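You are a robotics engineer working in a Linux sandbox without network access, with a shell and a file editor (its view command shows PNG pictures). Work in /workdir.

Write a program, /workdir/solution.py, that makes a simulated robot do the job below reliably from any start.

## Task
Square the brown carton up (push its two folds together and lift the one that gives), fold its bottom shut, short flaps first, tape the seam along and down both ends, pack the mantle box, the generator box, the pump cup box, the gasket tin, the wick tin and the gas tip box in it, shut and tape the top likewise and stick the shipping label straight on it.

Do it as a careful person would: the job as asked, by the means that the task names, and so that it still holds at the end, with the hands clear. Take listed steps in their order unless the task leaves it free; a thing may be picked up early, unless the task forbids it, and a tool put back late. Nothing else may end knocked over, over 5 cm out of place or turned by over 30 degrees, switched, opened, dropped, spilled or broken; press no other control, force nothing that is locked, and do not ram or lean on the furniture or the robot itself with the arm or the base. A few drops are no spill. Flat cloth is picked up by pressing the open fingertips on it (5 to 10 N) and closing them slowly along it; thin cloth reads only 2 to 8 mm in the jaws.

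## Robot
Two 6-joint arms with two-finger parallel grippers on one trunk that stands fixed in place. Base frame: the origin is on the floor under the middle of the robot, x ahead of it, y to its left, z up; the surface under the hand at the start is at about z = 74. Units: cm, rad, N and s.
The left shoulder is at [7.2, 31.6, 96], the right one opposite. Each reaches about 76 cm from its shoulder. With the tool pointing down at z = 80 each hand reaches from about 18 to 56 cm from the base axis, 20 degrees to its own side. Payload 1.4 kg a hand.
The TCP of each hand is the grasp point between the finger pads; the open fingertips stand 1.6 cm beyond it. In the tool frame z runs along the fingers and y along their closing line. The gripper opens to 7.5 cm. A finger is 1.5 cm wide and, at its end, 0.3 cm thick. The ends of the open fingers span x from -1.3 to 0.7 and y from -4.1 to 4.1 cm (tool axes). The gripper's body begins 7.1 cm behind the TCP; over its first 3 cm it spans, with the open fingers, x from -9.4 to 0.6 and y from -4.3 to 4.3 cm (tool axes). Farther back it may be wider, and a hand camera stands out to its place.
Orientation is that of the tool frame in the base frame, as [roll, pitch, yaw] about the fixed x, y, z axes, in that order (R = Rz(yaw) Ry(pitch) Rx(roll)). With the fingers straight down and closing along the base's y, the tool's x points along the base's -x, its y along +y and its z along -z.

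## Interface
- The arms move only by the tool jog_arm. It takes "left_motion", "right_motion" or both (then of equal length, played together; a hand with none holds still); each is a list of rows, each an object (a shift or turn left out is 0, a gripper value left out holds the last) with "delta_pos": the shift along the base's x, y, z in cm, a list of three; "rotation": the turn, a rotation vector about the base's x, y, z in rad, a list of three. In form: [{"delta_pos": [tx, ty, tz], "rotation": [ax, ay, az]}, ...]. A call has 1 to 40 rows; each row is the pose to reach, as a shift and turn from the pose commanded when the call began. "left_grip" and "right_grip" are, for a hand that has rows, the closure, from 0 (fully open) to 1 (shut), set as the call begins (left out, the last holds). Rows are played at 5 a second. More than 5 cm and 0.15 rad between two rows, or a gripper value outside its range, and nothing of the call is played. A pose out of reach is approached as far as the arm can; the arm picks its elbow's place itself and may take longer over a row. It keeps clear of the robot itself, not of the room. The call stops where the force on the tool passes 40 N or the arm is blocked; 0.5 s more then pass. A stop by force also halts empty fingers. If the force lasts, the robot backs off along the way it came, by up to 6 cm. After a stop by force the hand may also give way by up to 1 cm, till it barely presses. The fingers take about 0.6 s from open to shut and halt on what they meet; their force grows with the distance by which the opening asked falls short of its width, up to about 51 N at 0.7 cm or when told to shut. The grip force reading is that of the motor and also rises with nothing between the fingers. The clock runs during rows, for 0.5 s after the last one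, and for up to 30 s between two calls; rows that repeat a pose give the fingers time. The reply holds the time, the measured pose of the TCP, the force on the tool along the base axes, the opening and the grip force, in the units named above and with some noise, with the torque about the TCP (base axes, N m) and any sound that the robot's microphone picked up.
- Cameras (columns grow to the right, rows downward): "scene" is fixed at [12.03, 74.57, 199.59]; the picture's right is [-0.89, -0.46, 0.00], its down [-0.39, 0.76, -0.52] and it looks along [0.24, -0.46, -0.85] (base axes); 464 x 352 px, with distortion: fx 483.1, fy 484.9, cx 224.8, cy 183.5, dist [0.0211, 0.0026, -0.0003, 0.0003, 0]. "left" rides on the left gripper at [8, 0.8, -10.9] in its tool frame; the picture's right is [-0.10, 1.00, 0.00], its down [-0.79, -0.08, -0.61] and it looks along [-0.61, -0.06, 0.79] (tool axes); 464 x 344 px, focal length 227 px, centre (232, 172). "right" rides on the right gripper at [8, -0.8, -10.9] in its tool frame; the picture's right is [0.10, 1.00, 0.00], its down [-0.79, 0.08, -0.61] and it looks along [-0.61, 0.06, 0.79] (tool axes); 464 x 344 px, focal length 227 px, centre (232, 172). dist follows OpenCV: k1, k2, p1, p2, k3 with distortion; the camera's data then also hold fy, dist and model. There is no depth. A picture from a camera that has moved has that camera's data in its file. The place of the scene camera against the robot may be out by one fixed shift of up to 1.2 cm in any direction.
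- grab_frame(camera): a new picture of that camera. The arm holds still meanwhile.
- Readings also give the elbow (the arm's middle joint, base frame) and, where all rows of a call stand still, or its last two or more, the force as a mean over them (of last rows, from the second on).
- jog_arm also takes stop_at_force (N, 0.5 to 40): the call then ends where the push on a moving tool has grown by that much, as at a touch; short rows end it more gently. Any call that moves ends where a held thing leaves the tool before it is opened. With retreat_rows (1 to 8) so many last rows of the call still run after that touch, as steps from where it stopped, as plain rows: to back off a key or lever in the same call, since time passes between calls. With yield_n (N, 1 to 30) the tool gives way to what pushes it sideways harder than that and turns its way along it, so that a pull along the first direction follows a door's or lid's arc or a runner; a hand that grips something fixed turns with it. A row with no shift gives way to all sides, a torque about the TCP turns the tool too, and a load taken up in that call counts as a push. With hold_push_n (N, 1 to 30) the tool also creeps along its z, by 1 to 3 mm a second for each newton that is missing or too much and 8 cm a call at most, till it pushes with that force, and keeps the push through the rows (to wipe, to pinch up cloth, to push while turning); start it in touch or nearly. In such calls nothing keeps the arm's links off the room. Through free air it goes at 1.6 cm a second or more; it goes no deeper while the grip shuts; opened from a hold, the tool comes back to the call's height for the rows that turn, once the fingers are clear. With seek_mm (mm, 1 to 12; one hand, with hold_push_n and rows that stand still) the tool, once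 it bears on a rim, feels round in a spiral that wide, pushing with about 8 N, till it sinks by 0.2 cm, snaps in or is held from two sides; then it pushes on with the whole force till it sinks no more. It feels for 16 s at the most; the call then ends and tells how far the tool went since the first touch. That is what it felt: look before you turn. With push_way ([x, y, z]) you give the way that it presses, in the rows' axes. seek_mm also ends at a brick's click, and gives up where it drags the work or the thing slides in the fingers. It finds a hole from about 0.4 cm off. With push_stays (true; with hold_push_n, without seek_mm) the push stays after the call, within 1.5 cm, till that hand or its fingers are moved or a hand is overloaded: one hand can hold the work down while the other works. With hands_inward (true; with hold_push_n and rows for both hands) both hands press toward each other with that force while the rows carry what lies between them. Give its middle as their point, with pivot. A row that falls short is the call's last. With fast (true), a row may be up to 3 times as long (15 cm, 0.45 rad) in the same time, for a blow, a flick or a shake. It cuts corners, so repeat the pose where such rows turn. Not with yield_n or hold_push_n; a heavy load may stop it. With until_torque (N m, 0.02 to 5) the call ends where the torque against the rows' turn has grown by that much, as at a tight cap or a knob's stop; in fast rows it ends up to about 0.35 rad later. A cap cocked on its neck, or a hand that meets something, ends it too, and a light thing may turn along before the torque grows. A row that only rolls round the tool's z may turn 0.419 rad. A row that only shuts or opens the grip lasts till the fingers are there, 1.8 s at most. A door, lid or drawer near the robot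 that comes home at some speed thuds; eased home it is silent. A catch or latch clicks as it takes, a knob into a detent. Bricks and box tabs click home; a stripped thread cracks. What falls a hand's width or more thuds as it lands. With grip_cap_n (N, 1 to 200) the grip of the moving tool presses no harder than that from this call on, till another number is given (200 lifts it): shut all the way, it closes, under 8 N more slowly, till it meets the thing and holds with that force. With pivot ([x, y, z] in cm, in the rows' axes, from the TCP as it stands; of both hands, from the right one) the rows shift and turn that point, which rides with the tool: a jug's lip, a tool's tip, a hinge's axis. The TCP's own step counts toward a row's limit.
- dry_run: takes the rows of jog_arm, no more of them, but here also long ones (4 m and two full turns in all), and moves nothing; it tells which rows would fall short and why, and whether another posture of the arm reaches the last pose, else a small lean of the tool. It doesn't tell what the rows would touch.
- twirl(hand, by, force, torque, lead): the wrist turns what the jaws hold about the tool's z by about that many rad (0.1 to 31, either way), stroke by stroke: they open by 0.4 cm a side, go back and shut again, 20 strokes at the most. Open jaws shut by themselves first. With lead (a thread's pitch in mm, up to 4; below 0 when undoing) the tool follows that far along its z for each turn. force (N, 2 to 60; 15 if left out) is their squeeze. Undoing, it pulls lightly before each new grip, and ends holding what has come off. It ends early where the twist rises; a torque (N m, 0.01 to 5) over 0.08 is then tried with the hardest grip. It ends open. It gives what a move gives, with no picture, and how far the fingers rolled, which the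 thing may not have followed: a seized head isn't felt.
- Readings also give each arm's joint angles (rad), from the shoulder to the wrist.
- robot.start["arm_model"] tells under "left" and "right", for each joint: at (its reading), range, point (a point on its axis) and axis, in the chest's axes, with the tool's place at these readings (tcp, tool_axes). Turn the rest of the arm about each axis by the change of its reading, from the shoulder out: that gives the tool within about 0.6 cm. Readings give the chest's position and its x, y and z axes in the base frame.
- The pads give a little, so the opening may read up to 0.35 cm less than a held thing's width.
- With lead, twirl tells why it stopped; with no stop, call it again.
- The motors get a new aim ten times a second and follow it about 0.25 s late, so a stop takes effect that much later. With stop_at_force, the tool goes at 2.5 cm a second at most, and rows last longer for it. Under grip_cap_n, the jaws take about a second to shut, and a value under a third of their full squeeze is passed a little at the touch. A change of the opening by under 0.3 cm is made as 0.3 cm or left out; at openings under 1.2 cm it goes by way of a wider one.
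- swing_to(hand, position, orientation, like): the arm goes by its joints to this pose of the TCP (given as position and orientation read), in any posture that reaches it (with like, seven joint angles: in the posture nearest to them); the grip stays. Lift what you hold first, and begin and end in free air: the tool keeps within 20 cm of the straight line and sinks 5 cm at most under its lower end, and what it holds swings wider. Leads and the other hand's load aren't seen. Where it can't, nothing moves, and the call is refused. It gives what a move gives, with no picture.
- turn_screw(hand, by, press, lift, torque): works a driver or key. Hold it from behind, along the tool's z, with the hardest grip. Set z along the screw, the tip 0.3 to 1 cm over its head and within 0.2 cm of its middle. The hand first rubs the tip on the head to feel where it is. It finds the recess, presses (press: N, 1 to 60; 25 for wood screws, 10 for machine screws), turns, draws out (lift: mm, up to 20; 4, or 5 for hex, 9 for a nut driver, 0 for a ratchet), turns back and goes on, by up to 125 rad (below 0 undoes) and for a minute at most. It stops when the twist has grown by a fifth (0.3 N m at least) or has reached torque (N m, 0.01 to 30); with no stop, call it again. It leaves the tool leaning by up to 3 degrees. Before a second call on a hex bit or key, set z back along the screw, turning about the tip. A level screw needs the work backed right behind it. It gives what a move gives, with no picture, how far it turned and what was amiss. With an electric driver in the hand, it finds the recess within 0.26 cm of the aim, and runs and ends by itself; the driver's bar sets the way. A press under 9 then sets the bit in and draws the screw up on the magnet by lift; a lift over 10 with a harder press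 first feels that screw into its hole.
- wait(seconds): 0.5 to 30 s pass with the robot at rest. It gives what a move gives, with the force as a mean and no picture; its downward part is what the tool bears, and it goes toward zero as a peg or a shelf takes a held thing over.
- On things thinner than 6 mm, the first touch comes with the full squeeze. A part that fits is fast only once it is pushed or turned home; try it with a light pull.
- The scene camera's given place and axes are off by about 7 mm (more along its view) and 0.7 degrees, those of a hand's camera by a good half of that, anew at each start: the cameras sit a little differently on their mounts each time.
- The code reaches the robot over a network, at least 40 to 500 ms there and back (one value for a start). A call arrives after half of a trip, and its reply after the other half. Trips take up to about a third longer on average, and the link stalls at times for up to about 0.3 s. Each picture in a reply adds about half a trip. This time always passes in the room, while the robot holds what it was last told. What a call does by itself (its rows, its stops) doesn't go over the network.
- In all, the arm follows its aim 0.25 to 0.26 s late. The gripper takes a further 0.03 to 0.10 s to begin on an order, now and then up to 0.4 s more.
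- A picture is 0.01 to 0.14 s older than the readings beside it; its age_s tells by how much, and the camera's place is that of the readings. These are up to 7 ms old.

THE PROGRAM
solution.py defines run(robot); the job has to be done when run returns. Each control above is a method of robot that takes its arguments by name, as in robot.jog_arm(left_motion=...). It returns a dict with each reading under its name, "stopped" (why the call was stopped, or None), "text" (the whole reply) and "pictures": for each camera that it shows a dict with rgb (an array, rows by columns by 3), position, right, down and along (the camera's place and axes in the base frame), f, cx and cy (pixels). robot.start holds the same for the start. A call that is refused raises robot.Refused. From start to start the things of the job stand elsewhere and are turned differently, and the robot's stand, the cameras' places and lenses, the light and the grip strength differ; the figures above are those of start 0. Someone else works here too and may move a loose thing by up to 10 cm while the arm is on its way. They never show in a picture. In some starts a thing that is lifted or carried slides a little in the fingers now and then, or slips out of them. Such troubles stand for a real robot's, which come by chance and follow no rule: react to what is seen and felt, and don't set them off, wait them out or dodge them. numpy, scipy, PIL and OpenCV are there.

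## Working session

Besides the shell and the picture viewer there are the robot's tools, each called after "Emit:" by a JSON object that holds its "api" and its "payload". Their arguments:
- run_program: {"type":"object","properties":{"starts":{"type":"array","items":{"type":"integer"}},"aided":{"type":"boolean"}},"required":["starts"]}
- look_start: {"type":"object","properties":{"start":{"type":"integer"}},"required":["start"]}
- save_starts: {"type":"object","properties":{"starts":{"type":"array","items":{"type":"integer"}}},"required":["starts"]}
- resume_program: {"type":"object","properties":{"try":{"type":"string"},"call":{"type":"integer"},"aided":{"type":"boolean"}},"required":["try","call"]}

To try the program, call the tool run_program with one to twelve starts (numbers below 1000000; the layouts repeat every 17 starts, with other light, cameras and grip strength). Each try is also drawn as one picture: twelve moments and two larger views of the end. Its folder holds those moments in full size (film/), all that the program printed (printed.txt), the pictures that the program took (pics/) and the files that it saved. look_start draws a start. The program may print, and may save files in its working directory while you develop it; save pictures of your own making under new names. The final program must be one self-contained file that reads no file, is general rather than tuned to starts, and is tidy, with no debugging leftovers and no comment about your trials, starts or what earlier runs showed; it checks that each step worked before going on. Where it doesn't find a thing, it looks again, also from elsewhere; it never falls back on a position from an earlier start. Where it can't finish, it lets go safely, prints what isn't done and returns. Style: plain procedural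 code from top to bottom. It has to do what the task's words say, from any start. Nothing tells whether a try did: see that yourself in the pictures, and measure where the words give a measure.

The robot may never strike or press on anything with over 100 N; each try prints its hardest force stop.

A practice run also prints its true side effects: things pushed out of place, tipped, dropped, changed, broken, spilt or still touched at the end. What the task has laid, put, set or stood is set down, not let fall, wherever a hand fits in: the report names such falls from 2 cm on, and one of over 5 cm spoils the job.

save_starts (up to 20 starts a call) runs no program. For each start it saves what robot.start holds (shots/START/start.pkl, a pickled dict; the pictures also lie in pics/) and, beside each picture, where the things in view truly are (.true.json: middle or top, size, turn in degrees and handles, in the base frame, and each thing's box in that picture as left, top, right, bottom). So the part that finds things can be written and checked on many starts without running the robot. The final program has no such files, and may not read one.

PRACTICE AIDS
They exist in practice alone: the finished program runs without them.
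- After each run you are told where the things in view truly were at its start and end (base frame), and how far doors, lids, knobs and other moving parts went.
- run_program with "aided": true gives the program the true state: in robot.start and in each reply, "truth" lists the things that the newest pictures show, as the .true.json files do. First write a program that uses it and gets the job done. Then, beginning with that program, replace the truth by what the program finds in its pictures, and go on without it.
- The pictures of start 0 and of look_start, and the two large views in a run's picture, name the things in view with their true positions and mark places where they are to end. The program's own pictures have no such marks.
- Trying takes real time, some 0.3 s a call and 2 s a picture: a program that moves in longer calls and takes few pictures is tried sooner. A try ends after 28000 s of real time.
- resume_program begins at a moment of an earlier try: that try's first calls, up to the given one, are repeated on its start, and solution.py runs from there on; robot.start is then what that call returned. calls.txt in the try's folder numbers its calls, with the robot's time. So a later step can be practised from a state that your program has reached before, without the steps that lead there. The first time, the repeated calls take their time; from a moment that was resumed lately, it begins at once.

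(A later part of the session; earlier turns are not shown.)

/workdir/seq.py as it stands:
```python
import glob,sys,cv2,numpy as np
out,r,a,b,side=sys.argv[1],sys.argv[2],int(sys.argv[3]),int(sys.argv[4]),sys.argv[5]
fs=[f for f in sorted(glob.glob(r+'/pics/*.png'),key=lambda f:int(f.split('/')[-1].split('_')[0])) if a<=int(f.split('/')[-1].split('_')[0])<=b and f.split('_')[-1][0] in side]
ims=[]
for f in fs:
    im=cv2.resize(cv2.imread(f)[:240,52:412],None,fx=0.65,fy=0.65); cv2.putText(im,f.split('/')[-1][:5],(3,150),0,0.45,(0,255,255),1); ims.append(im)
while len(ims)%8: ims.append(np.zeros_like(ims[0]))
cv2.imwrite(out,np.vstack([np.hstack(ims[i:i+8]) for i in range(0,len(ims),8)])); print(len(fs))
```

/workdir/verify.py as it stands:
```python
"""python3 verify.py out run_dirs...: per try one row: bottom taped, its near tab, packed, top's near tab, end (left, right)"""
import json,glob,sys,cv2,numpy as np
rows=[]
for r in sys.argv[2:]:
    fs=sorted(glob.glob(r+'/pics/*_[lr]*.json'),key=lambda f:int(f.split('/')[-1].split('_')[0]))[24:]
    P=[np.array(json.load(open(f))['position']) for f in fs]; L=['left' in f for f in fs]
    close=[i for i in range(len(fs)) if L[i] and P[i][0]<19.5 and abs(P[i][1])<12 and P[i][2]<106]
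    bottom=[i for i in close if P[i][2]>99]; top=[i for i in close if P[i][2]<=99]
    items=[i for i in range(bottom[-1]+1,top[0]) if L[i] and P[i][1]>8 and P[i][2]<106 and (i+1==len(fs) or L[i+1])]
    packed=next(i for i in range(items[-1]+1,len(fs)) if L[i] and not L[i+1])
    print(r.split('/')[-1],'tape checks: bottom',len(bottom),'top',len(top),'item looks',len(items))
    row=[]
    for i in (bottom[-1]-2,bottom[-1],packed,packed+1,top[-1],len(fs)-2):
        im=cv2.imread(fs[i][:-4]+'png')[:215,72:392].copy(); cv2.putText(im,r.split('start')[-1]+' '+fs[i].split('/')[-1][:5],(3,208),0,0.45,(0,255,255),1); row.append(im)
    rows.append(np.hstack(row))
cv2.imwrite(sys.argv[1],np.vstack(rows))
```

Emit:
{"api": "run_program", "payload": {"starts": [525,526,527,528,529]}}

```text
start 525: the program ran to its end; ended at 1332 s after 456 calls; force stops 0; side effects: none; picture: runs/195_start525/film.png
truly, at the start (base frame, cm): brown carton middle [47.0, 9.8, 74.2], turned -90.0 degrees; mantle box middle [51.4, 33.0, 76.7], turned 177.0 degrees; brown carton inside top [42.5, 9.8, 81.8], turned -90.0 degrees; generator box middle [51.1, 54.5, 76.4], turned 177.0 degrees; pump cup box middle [40.9, 33.2, 76.6], turned -179.0 degrees; gasket tin middle [52.0, 43.5, 76.4], turned 177.0 degrees; wick tin middle [41.0, 43.7, 76.8], turned -179.0 degrees; gas tip box middle [40.1, 54.7, 76.5], turned -178.0 degrees; shipping label middle [51.0, -41.5, 82.7], turned -90.0 degrees; brown carton back bottom flap middle [38.1, -5.2, 75.1], turned to 0.0 degrees (shut 90.0, open 0.0); brown carton front bottom flap middle [38.1, 9.8, 74.2], turned to 0.0 degrees (shut 90.0, open 0.0); brown carton left bottom flap middle [38.5, 13.3, 74.8], turned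 to 0.0 degrees (shut 90.0, open 0.0); order board middle [46.5, 44.1, 74.6], turned 179.0 degrees; brown carton back wall middle [47.0, -5.2, 75.1], turned to 178.0 degrees (shut 90.0, open 0.0); brown carton left wall middle [47.0, 13.3, 74.8], turned to 2.0 degrees (shut 90.0, open 0.0); brown carton back top flap middle [55.9, -5.2, 75.1], turned to 0.0 degrees (shut 90.0, open 0.0)
truly, at the end (base frame, cm): brown carton middle [44.3, 2.5, 79.2], turned 11.0 degrees; shipping label middle [44.8, -1.4, 84.5], turned -78.0 degrees; brown carton left top flap middle [38.4, -6.4, 83.9], turned to 90.0 degrees (shut 90.0, open 0.0); brown carton back top flap middle [46.4, -8.8, 84.3], turned to 90.0 degrees (shut 90.0, open 0.0); brown carton left wall middle [34.7, -7.1, 79.2], turned to 90.2 degrees (shut 90.0, open 0.0); brown carton back wall middle [47.1, -12.6, 79.2], turned to 89.8 degrees (shut 90.0, open 0.0); red tape gun middle [50.9, -26.3, 78.1], turned 0.0 degrees; packing tool board middle [51.5, -33.0, 74.6], turned -90.0 degrees; label feeder middle [53.6, -41.5, 78.9], turned -90.0 degrees; brown carton front top flap middle [45.0, -1.2, 84.3], turned to 90.3 degrees (shut 90.0, open 0.0); order board middle [46.5, 44.1, 74.6], turned 179.0 degrees; brown carton right top flap middle [52.9, -3.7, 83.9], turned to 90.6 degrees (shut 90.0, open 0.0)
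truly, parts that move: brown carton back bottom flap turns from 90 (shut) to 0 (open) degrees: 0 at the start, -12.2 to 90.3 on the way, 90 at the end; brown carton front bottom flap turns from 90 (shut) to 0 (open) degrees: 0 at the start, -0.7 to 90.3 on the way, 90.2 at the end; brown carton left bottom flap turns from 90 (shut) to 0 (open) degrees: 0 at the start, 0 to 167.3 on the way, 89.7 at the end; brown carton back wall turns from 90 (shut) to 0 (open) degrees: 178 at the start, 45 to 178 on the way, 89.8 at the end; brown carton left wall turns from 90 (shut) to 0 (open) degrees: 2 at the start, 2 to 135 on the way, 90.2 at the end; brown carton back top flap turns from 90 (shut) to 0 (open) degrees: 0 at the start, -1.3 to 90.4 on the way, 90 at the end; brown carton left top flap turns from 90 (shut) to 0 (open) degrees: 0 at the start, -1.4 to 165.7 on the way, 90 at the end; brown carton front top flap turns from 90 (shut) to 0 (open) degrees: 0 at the start, -1.7 to 90.4 on the way, 90.3 at the end
The carton is packed, taped and labelled.

start 526: the program ran to its end; ended at 1247 s after 444 calls; force stops 0; side effects: none; picture: runs/195_start526/film.png
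truly, at the start (base frame, cm): brown carton middle [40.2, -0.7, 74.2], turned -91.0 degrees; mantle box middle [56.8, 30.3, 76.7], turned -96.0 degrees; brown carton inside top [35.7, -0.7, 81.8], turned -91.0 degrees; generator box middle [35.3, 31.3, 76.4], turned -96.0 degrees; gasket tin middle [46.3, 31.5, 76.4], turned -96.0 degrees; wick tin middle [45.6, 20.5, 76.8], turned -92.0 degrees; gas tip box middle [34.5, 20.3, 76.5], turned -91.0 degrees; shipping label middle [41.4, -51.7, 82.7], turned -92.0 degrees; brown carton back bottom flap middle [31.0, -15.6, 75.1], turned to 0.0 degrees (shut 90.0, open 0.0); brown carton front bottom flap middle [31.3, -0.6, 74.2], turned to 0.0 degrees (shut 90.0, open 0.0); brown carton left bottom flap middle [31.7, 2.9, 74.8], turned to 0.0 degrees (shut 90.0, open 0.0); copper reserve cap middle [32.5, 61.2, 76.1], turned -90.0 degrees; brown carton back wall middle [39.9, -15.7, 75.1], turned to 178.0 degrees (shut 90.0, open 0.0); brown carton left wall middle [40.2, 2.8, 74.8], turned to 2.0 degrees (shut 90.0, open 0.0); black outer flame cap middle [41.0, 61.2, 76.4], turned -90.0 degrees; winged air valve middle [32.5, 68.3, 76.2], turned -90.0 degrees
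truly, at the end (base frame, cm): brown carton middle [45.2, 2.0, 79.2], turned 9.0 degrees; shipping label middle [46.0, -2.6, 84.5], turned -81.0 degrees; red tape gun middle [42.0, -36.4, 78.1], turned -2.0 degrees; brown carton left top flap middle [39.2, -6.8, 83.9], turned to 90.0 degrees (shut 90.0, open 0.0); brown carton back top flap middle [47.1, -9.4, 84.3], turned to 90.0 degrees (shut 90.0, open 0.0); brown carton left wall middle [35.4, -7.4, 79.2], turned to 89.5 degrees (shut 90.0, open 0.0); order board middle [45.5, 26.0, 74.6], turned -94.0 degrees; brown carton back wall middle [47.7, -13.2, 79.2], turned to 90.5 degrees (shut 90.0, open 0.0); packing tool board middle [42.2, -43.2, 74.6], turned -92.0 degrees; brown carton front top flap middle [45.8, -1.8, 84.3], turned to 90.3 degrees (shut 90.0, open 0.0); label feeder middle [44.0, -51.8, 78.9], turned -92.0 degrees; copper reserve cap middle [32.5, 61.2, 76.1], turned -90.0 degrees; black outer flame cap middle [41.0, 61.2, 76.4], turned -90.0 degrees
truly, parts that move: brown carton back bottom flap turns from 90 (shut) to 0 (open) degrees: 0 at the start, -11.2 to 90.3 on the way, 90 at the end; brown carton front bottom flap turns from 90 (shut) to 0 (open) degrees: 0 at the start, -1.3 to 90.3 on the way, 90 at the end; brown carton left bottom flap turns from 90 (shut) to 0 (open) degrees: 0 at the start, 0 to 165.1 on the way, 89.7 at the end; brown carton back wall turns from 90 (shut) to 0 (open) degrees: 178 at the start, 45 to 178 on the way, 90.5 at the end; brown carton left wall turns from 90 (shut) to 0 (open) degrees: 2 at the start, 2 to 135 on the way, 89.5 at the end; brown carton back top flap turns from 90 (shut) to 0 (open) degrees: 0 at the start, -1.3 to 90.3 on the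 way, 90 at the end; brown carton left top flap turns from 90 (shut) to 0 (open) degrees: 0 at the start, -2 to 164 on the way, 90 at the end; brown carton front top flap turns from 90 (shut) to 0 (open) degrees: 0 at the start, -1.2 to 90.3 on the way, 90.3 at the end
The carton is packed, taped and labelled.

start 527: the program ran to its end; ended at 1165 s after 446 calls; force stops 0; side effects: none; picture: runs/195_start527/film.png
truly, at the start (base frame, cm): brown carton middle [40.6, 9.5, 74.2], turned -90.0 degrees; mantle box middle [56.5, 28.7, 76.7], turned 175.0 degrees; brown carton inside top [36.2, 9.5, 81.8], turned -90.0 degrees; generator box middle [57.2, 50.2, 76.4], turned 175.0 degrees; pump cup box middle [46.0, 29.3, 76.6], turned 179.0 degrees; gasket tin middle [57.6, 39.2, 76.4], turned 175.0 degrees; wick tin middle [46.6, 39.8, 76.8], turned 179.0 degrees; gas tip box middle [46.2, 50.8, 76.5], turned 179.0 degrees; shipping label middle [48.1, -40.1, 82.7], turned -91.0 degrees; brown carton back bottom flap middle [31.8, -5.5, 75.1], turned to 0.0 degrees (shut 90.0, open 0.0); brown carton front bottom flap middle [31.7, 9.5, 74.2], turned to 0.0 degrees (shut 90.0, open 0.0); brown carton left bottom flap middle [32.1, 13.0, 74.8], turned to 0.0 degrees (shut 90.0, open 0.0); brown carton back wall middle [40.7, -5.5, 75.1], turned to 178.0 degrees (shut 90.0, open 0.0); brown carton left wall middle [40.6, 13.0, 74.8], turned to 2.0 degrees (shut 90.0, open 0.0); brown carton back top flap middle [49.6, -5.5, 75.1], turned to 0.0 degrees (shut 90.0, open 0.0); brown carton front top flap middle [49.5, 9.5, 74.2], turned to 0.0 degrees (shut 90.0, open 0.0)
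truly, at the end (base frame, cm): brown carton middle [42.6, 2.6, 79.2], turned 13.0 degrees; shipping label middle [43.2, -1.7, 84.5], turned -77.0 degrees; brown carton left top flap middle [37.1, -6.5, 83.9], turned to 89.9 degrees (shut 90.0, open 0.0); brown carton back top flap middle [45.1, -8.7, 84.3], turned to 90.0 degrees (shut 90.0, open 0.0); brown carton left wall middle [33.4, -7.4, 79.2], turned to 90.2 degrees (shut 90.0, open 0.0); red tape gun middle [48.2, -24.6, 78.1], turned -1.0 degrees; brown carton back wall middle [46.0, -12.4, 79.2], turned to 89.8 degrees (shut 90.0, open 0.0); packing tool board middle [48.7, -31.7, 74.6], turned -91.0 degrees; label feeder middle [50.7, -40.2, 78.9], turned -91.0 degrees; brown carton front top flap middle [43.5, -1.1, 84.3], turned to 90.2 degrees (shut 90.0, open 0.0); brown carton right top flap middle [51.5, -3.3, 83.9], turned to 89.9 degrees (shut 90.0, open 0.0); order board middle [52.1, 40.0, 74.6], turned 177.0 degrees
truly, parts that move: brown carton back bottom flap turns from 90 (shut) to 0 (open) degrees: 0 at the start, -10.1 to 90.3 on the way, 90 at the end; brown carton front bottom flap turns from 90 (shut) to 0 (open) degrees: 0 at the start, -1 to 90.3 on the way, 90 at the end; brown carton left bottom flap turns from 90 (shut) to 0 (open) degrees: 0 at the start, 0 to 163.9 on the way, 89.7 at the end; brown carton back wall turns from 90 (shut) to 0 (open) degrees: 178 at the start, 45 to 178 on the way, 89.8 at the end; brown carton left wall turns from 90 (shut) to 0 (open) degrees: 2 at the start, 2 to 135 on the way, 90.2 at the end; brown carton back top flap turns from 90 (shut) to 0 (open) degrees: 0 at the start, -0.8 to 90.3 on the way, 90 at the end; brown carton front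 top flap turns from 90 (shut) to 0 (open) degrees: 0 at the start, -1.5 to 90.3 on the way, 90.2 at the end; brown carton left top flap turns from 90 (shut) to 0 (open) degrees: 0 at the start, -1.1 to 163.6 on the way, 89.9 at the end
The carton is packed, taped and labelled.

start 528: the program ran to its end; ended at 1158 s after 437 calls; force stops 0; side effects: none; picture: runs/195_start528/film.png
truly, at the start (base frame, cm): brown carton middle [51.4, 10.1, 74.2], turned -88.0 degrees; mantle box middle [43.4, 39.2, 76.7], turned 67.0 degrees; brown carton inside top [46.9, 9.9, 81.8], turned -88.0 degrees; generator box middle [63.7, 32.1, 76.4], turned 68.0 degrees; pump cup box middle [47.1, 49.1, 76.6], turned 72.0 degrees; gasket tin middle [53.0, 35.1, 76.4], turned 67.0 degrees; wick tin middle [56.9, 45.4, 76.8], turned 72.0 degrees; gas tip box middle [67.6, 42.4, 76.5], turned 72.0 degrees; shipping label middle [54.4, -39.9, 82.7], turned -89.0 degrees; brown carton back bottom flap middle [43.0, -5.2, 75.1], turned to 0.0 degrees (shut 90.0, open 0.0); brown carton front bottom flap middle [42.5, 9.8, 74.2], turned to 0.0 degrees (shut 90.0, open 0.0); brown carton left bottom flap middle [42.8, 13.3, 74.8], turned to 0.0 degrees (shut 90.0, open 0.0); brown carton back wall middle [51.9, -4.9, 75.1], turned to 178.0 degrees (shut 90.0, open 0.0); brown carton left wall middle [51.3, 13.6, 74.8], turned to 2.0 degrees (shut 90.0, open 0.0); brown carton back top flap middle [60.7, -4.7, 75.1], turned to 0.0 degrees (shut 90.0, open 0.0); red tape gun middle [53.5, -24.4, 78.1], turned 1.0 degrees
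truly, at the end (base frame, cm): brown carton middle [44.0, 1.9, 79.2], turned 9.0 degrees; shipping label middle [44.5, -2.0, 84.5], turned -80.0 degrees; brown carton left top flap middle [37.8, -6.9, 83.9], turned to 90.0 degrees (shut 90.0, open 0.0); brown carton back top flap middle [45.6, -9.5, 84.3], turned to 90.0 degrees (shut 90.0, open 0.0); brown carton back wall middle [46.2, -13.3, 79.2], turned to 89.5 degrees (shut 90.0, open 0.0); brown carton left wall middle [34.0, -7.4, 79.2], turned to 90.5 degrees (shut 90.0, open 0.0); brown carton front top flap middle [44.6, -1.8, 84.3], turned to 90.3 degrees (shut 90.0, open 0.0); red tape gun middle [54.0, -24.6, 78.1], turned 0.0 degrees; packing tool board middle [54.8, -31.4, 74.6], turned -89.0 degrees; brown carton right top flap middle [52.4, -4.5, 83.7], turned to 92.9 degrees (shut 90.0, open 0.0); label feeder middle [57.0, -39.9, 78.9], turned -89.0 degrees; order board middle [55.4, 40.0, 74.6], turned 69.0 degrees
truly, parts that move: brown carton back bottom flap turns from 90 (shut) to 0 (open) degrees: 0 at the start, -12.1 to 90.4 on the way, 90 at the end; brown carton front bottom flap turns from 90 (shut) to 0 (open) degrees: 0 at the start, -0.3 to 90.4 on the way, 90 at the end; brown carton left bottom flap turns from 90 (shut) to 0 (open) degrees: 0 at the start, -0.1 to 172 on the way, 89.7 at the end; brown carton back wall turns from 90 (shut) to 0 (open) degrees: 178 at the start, 45 to 178 on the way, 89.5 at the end; brown carton left wall turns from 90 (shut) to 0 (open) degrees: 2 at the start, 2 to 135 on the way, 90.5 at the end; brown carton back top flap turns from 90 (shut) to 0 (open) degrees: 0 at the start, -1.2 to 90.4 on the way, 90 at the end; brown carton left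 top flap turns from 90 (shut) to 0 (open) degrees: 0 at the start, -1.3 to 163.2 on the way, 90 at the end; brown carton front top flap turns from 90 (shut) to 0 (open) degrees: 0 at the start, -1.7 to 90.3 on the way, 90.3 at the end
The carton is packed, taped and labelled.

start 529: the program ran to its end; ended at 1607 s after 579 calls; force stops 0; side effects: none; picture: runs/195_start529/film.png
truly, at the start (base frame, cm): brown carton middle [47.0, -0.2, 74.2], turned -90.0 degrees; mantle box middle [56.9, 23.1, 76.7], turned 168.0 degrees; brown carton inside top [42.5, -0.2, 81.8], turned -90.0 degrees; generator box middle [60.3, 44.3, 76.4], turned 168.0 degrees; pump cup box middle [46.6, 25.0, 76.6], turned 172.0 degrees; gasket tin middle [59.3, 33.3, 76.4], turned 167.0 degrees; wick tin middle [48.5, 35.3, 76.8], turned 172.0 degrees; gas tip box middle [49.5, 46.3, 76.5], turned 172.0 degrees; shipping label middle [51.0, -51.5, 82.7], turned -90.0 degrees; brown carton front bottom flap middle [38.1, -0.2, 74.2], turned to 0.0 degrees (shut 90.0, open 0.0); brown carton left bottom flap middle [38.5, 3.3, 74.8], turned to 0.0 degrees (shut 90.0, open 0.0); brown carton back bottom flap middle [38.1, -15.2, 75.1], turned to 0.0 degrees (shut 90.0, open 0.0); brown carton left wall middle [47.0, 3.3, 74.8], turned to 2.0 degrees (shut 90.0, open 0.0); brown carton back wall middle [47.0, -15.2, 75.1], turned to 178.0 degrees (shut 90.0, open 0.0); copper reserve cap middle [42.5, 61.2, 76.1], turned -90.0 degrees; brown carton left top flap middle [55.5, 3.3, 74.8], turned to 0.0 degrees (shut 90.0, open 0.0)
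truly, at the end (base frame, cm): brown carton middle [42.7, 2.2, 79.2], turned 10.0 degrees; shipping label middle [43.5, -2.5, 84.5], turned -82.0 degrees; brown carton left top flap middle [36.8, -6.5, 83.9], turned to 90.0 degrees (shut 90.0, open 0.0); brown carton back top flap middle [44.8, -9.1, 84.3], turned to 90.0 degrees (shut 90.0, open 0.0); brown carton back wall middle [45.4, -12.9, 79.2], turned to 90.5 degrees (shut 90.0, open 0.0); brown carton left wall middle [33.0, -7.2, 79.2], turned to 89.5 degrees (shut 90.0, open 0.0); red tape gun middle [51.0, -36.1, 78.1], turned 0.0 degrees; brown carton front top flap middle [43.4, -1.5, 84.3], turned to 90.3 degrees (shut 90.0, open 0.0); brown carton right top flap middle [51.3, -4.1, 83.9], turned to 90.8 degrees (shut 90.0, open 0.0); order board middle [54.0, 34.8, 74.6], turned 170.0 degrees; packing tool board middle [51.5, -43.0, 74.6], turned -90.0 degrees; label feeder middle [53.6, -51.5, 78.9], turned -90.0 degrees; copper reserve cap middle [42.5, 61.2, 76.1], turned -90.0 degrees
truly, parts that move: brown carton front bottom flap turns from 90 (shut) to 0 (open) degrees: 0 at the start, -0.4 to 90.3 on the way, 90 at the end; brown carton left bottom flap turns from 90 (shut) to 0 (open) degrees: 0 at the start, 0 to 170.4 on the way, 89.7 at the end; brown carton back bottom flap turns from 90 (shut) to 0 (open) degrees: 0 at the start, -10.7 to 90.3 on the way, 90 at the end; brown carton left wall turns from 90 (shut) to 0 (open) degrees: 2 at the start, 2 to 135 on the way, 89.5 at the end; brown carton back wall turns from 90 (shut) to 0 (open) degrees: 178 at the start, 45 to 178 on the way, 90.5 at the end; brown carton left top flap turns from 90 (shut) to 0 (open) degrees: 0 at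 the start, -1.4 to 153.8 on the way, 90 at the end; brown carton back top flap turns from 90 (shut) to 0 (open) degrees: 0 at the start, -1.9 to 90.4 on the way, 90 at the end; brown carton front top flap turns from 90 (shut) to 0 (open) degrees: 0 at the start, -1.3 to 90.3 on the way, 90.3 at the end
The carton is packed, taped and labelled.
```

```bash
cd /workdir; python3 verify.py /tmp/v3.png runs/195_start*; python3 seq.py /tmp/s3.png runs/195_start529 215 640 lr; python3 seq.py /tmp/s4.png runs/192_start519 240 345 l; python3 seq.py /tmp/s5.png runs/192_start514 240 344 l; python3 -c "
import cv2,numpy as np
cv2.imwrite('/tmp/s45.png',np.vstack([cv2.imread('/tmp/s4.png'),cv2.imread('/tmp/s5.png')]))"
```

```text
195_start525 tape checks: bottom 1 top 1 item looks 9
195_start526 tape checks: bottom 1 top 1 item looks 6
195_start527 tape checks: bottom 1 top 1 item looks 6
195_start528 tape checks: bottom 1 top 1 item looks 6
195_start529 tape checks: bottom 2 top 1 item looks 6
79
18
16
```

View /tmp/v3.png

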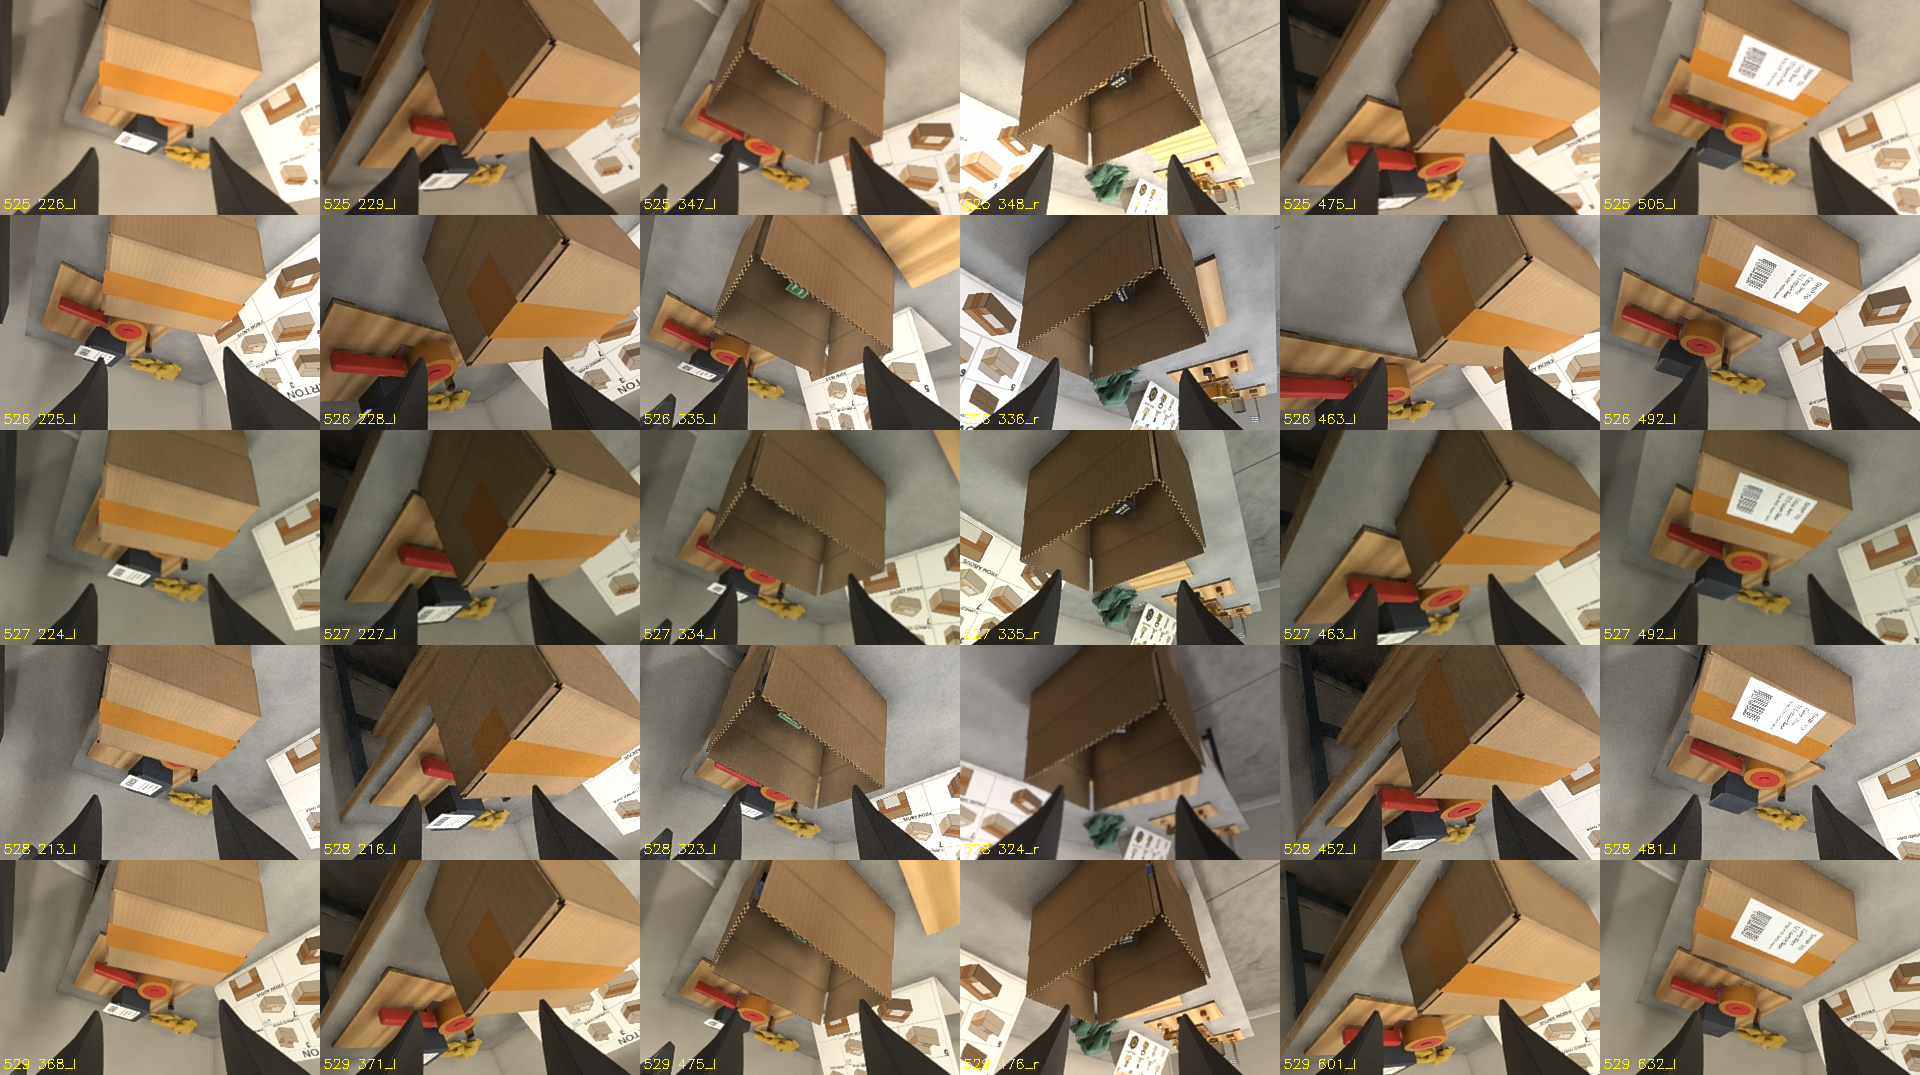

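View /tmp/s3.png

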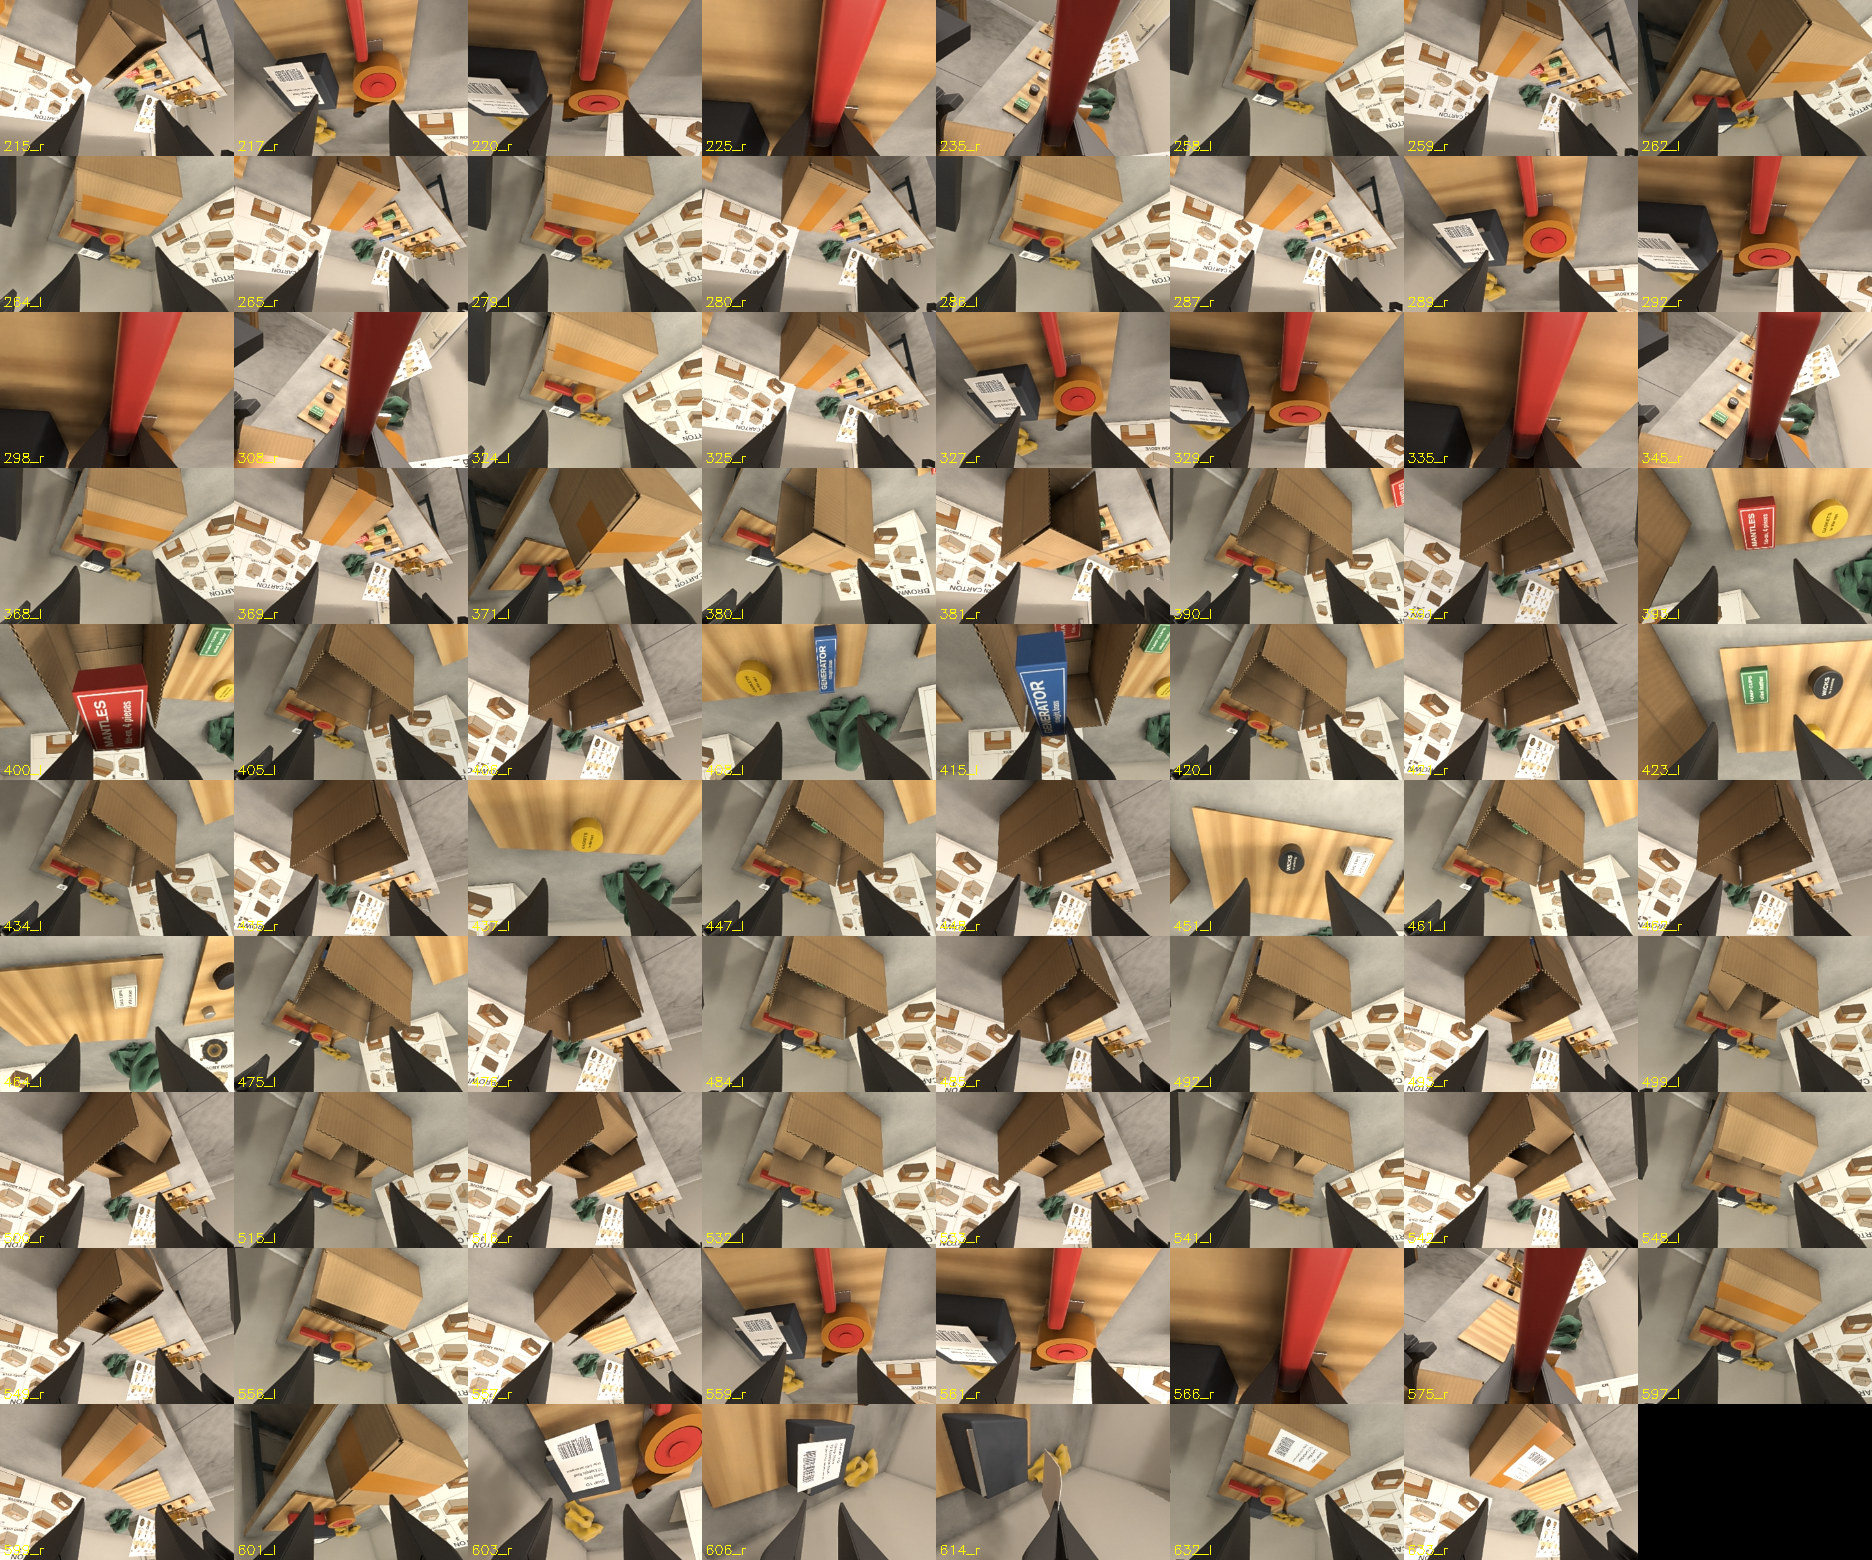

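View /tmp/s45.png

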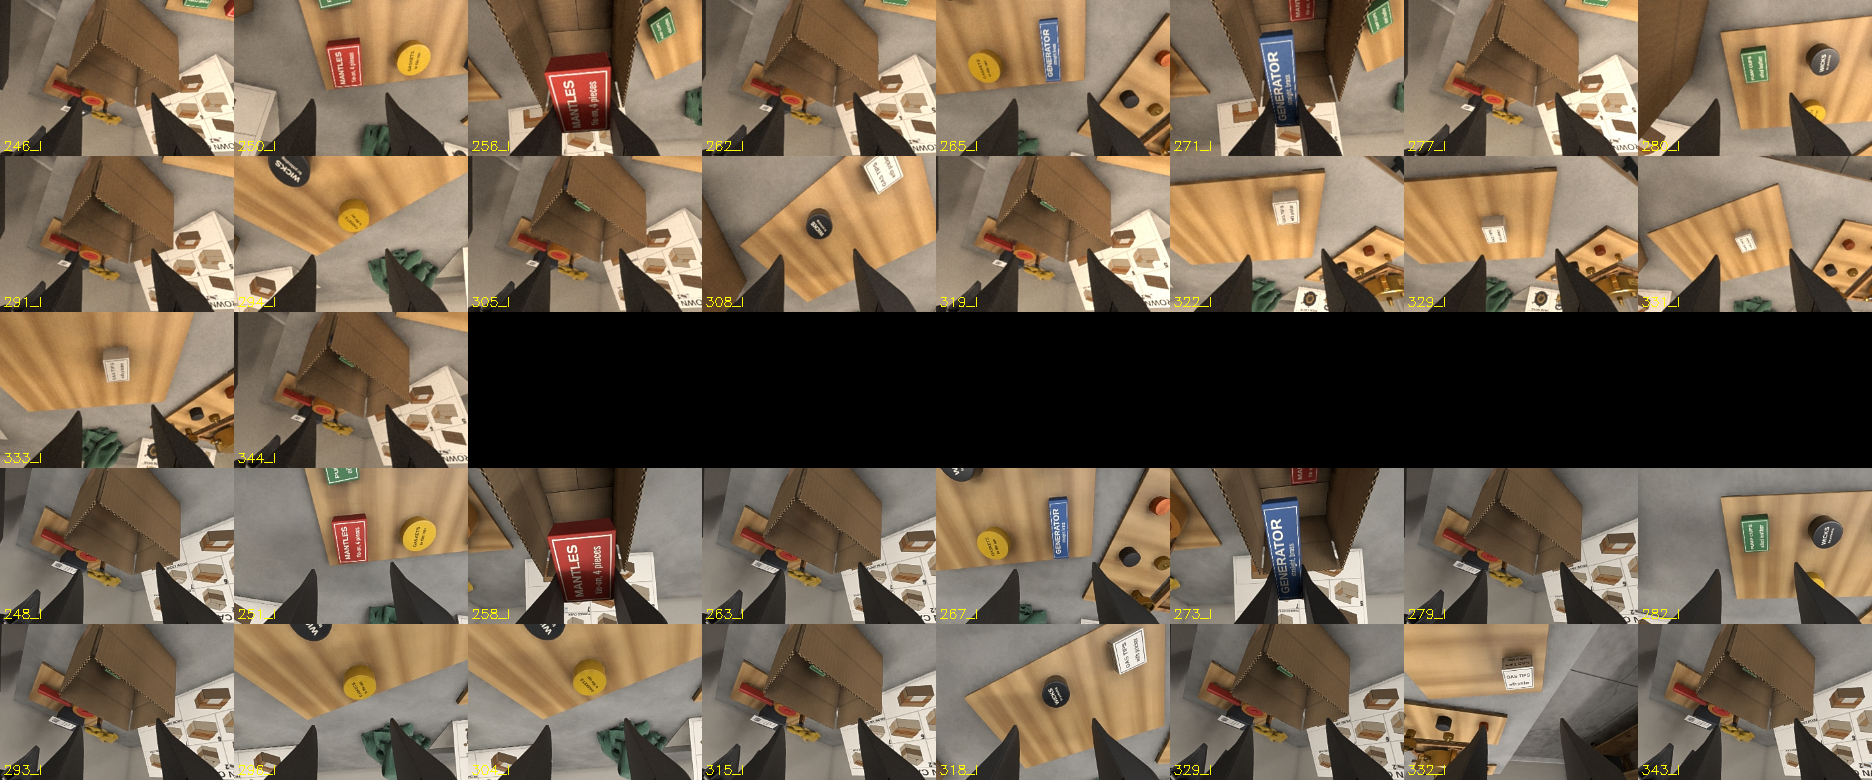

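```bash
cd /workdir && python3 seq.py /tmp/s6.png runs/195_start525 240 348 l; cmp solution.py v/final_192.py && echo "solution.py is the tested file"
```

```text
18
solution.py is the tested file
```

View /tmp/s6.png

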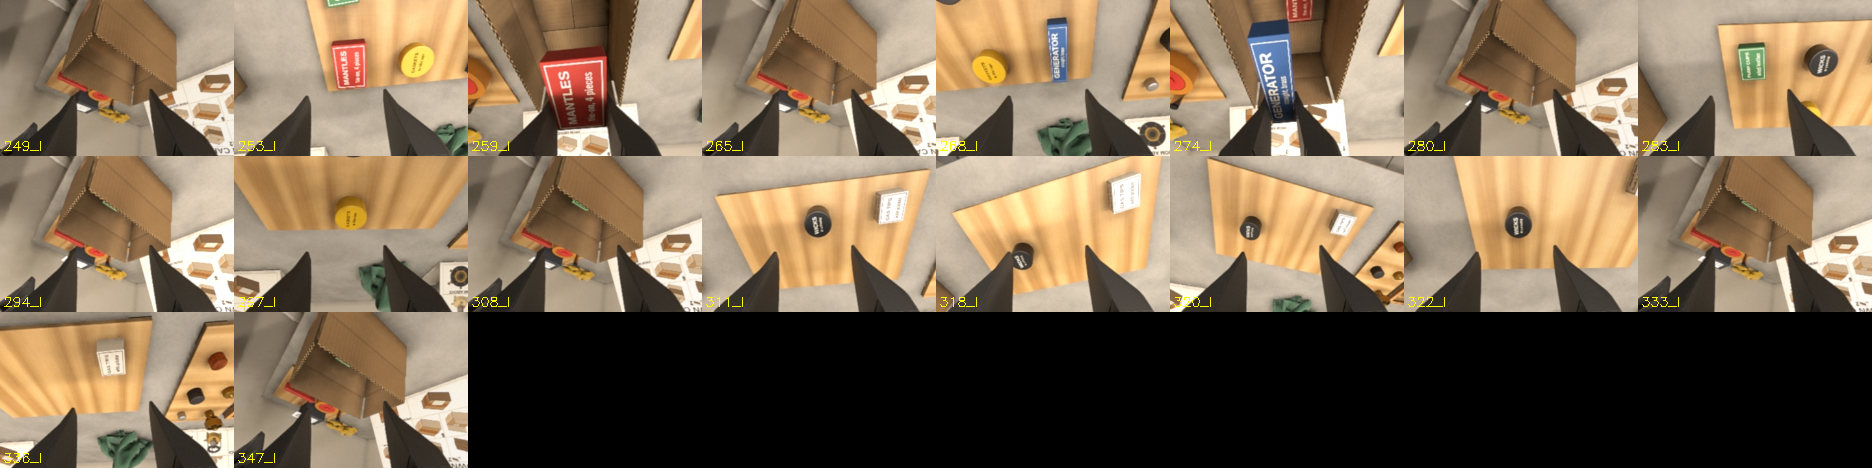

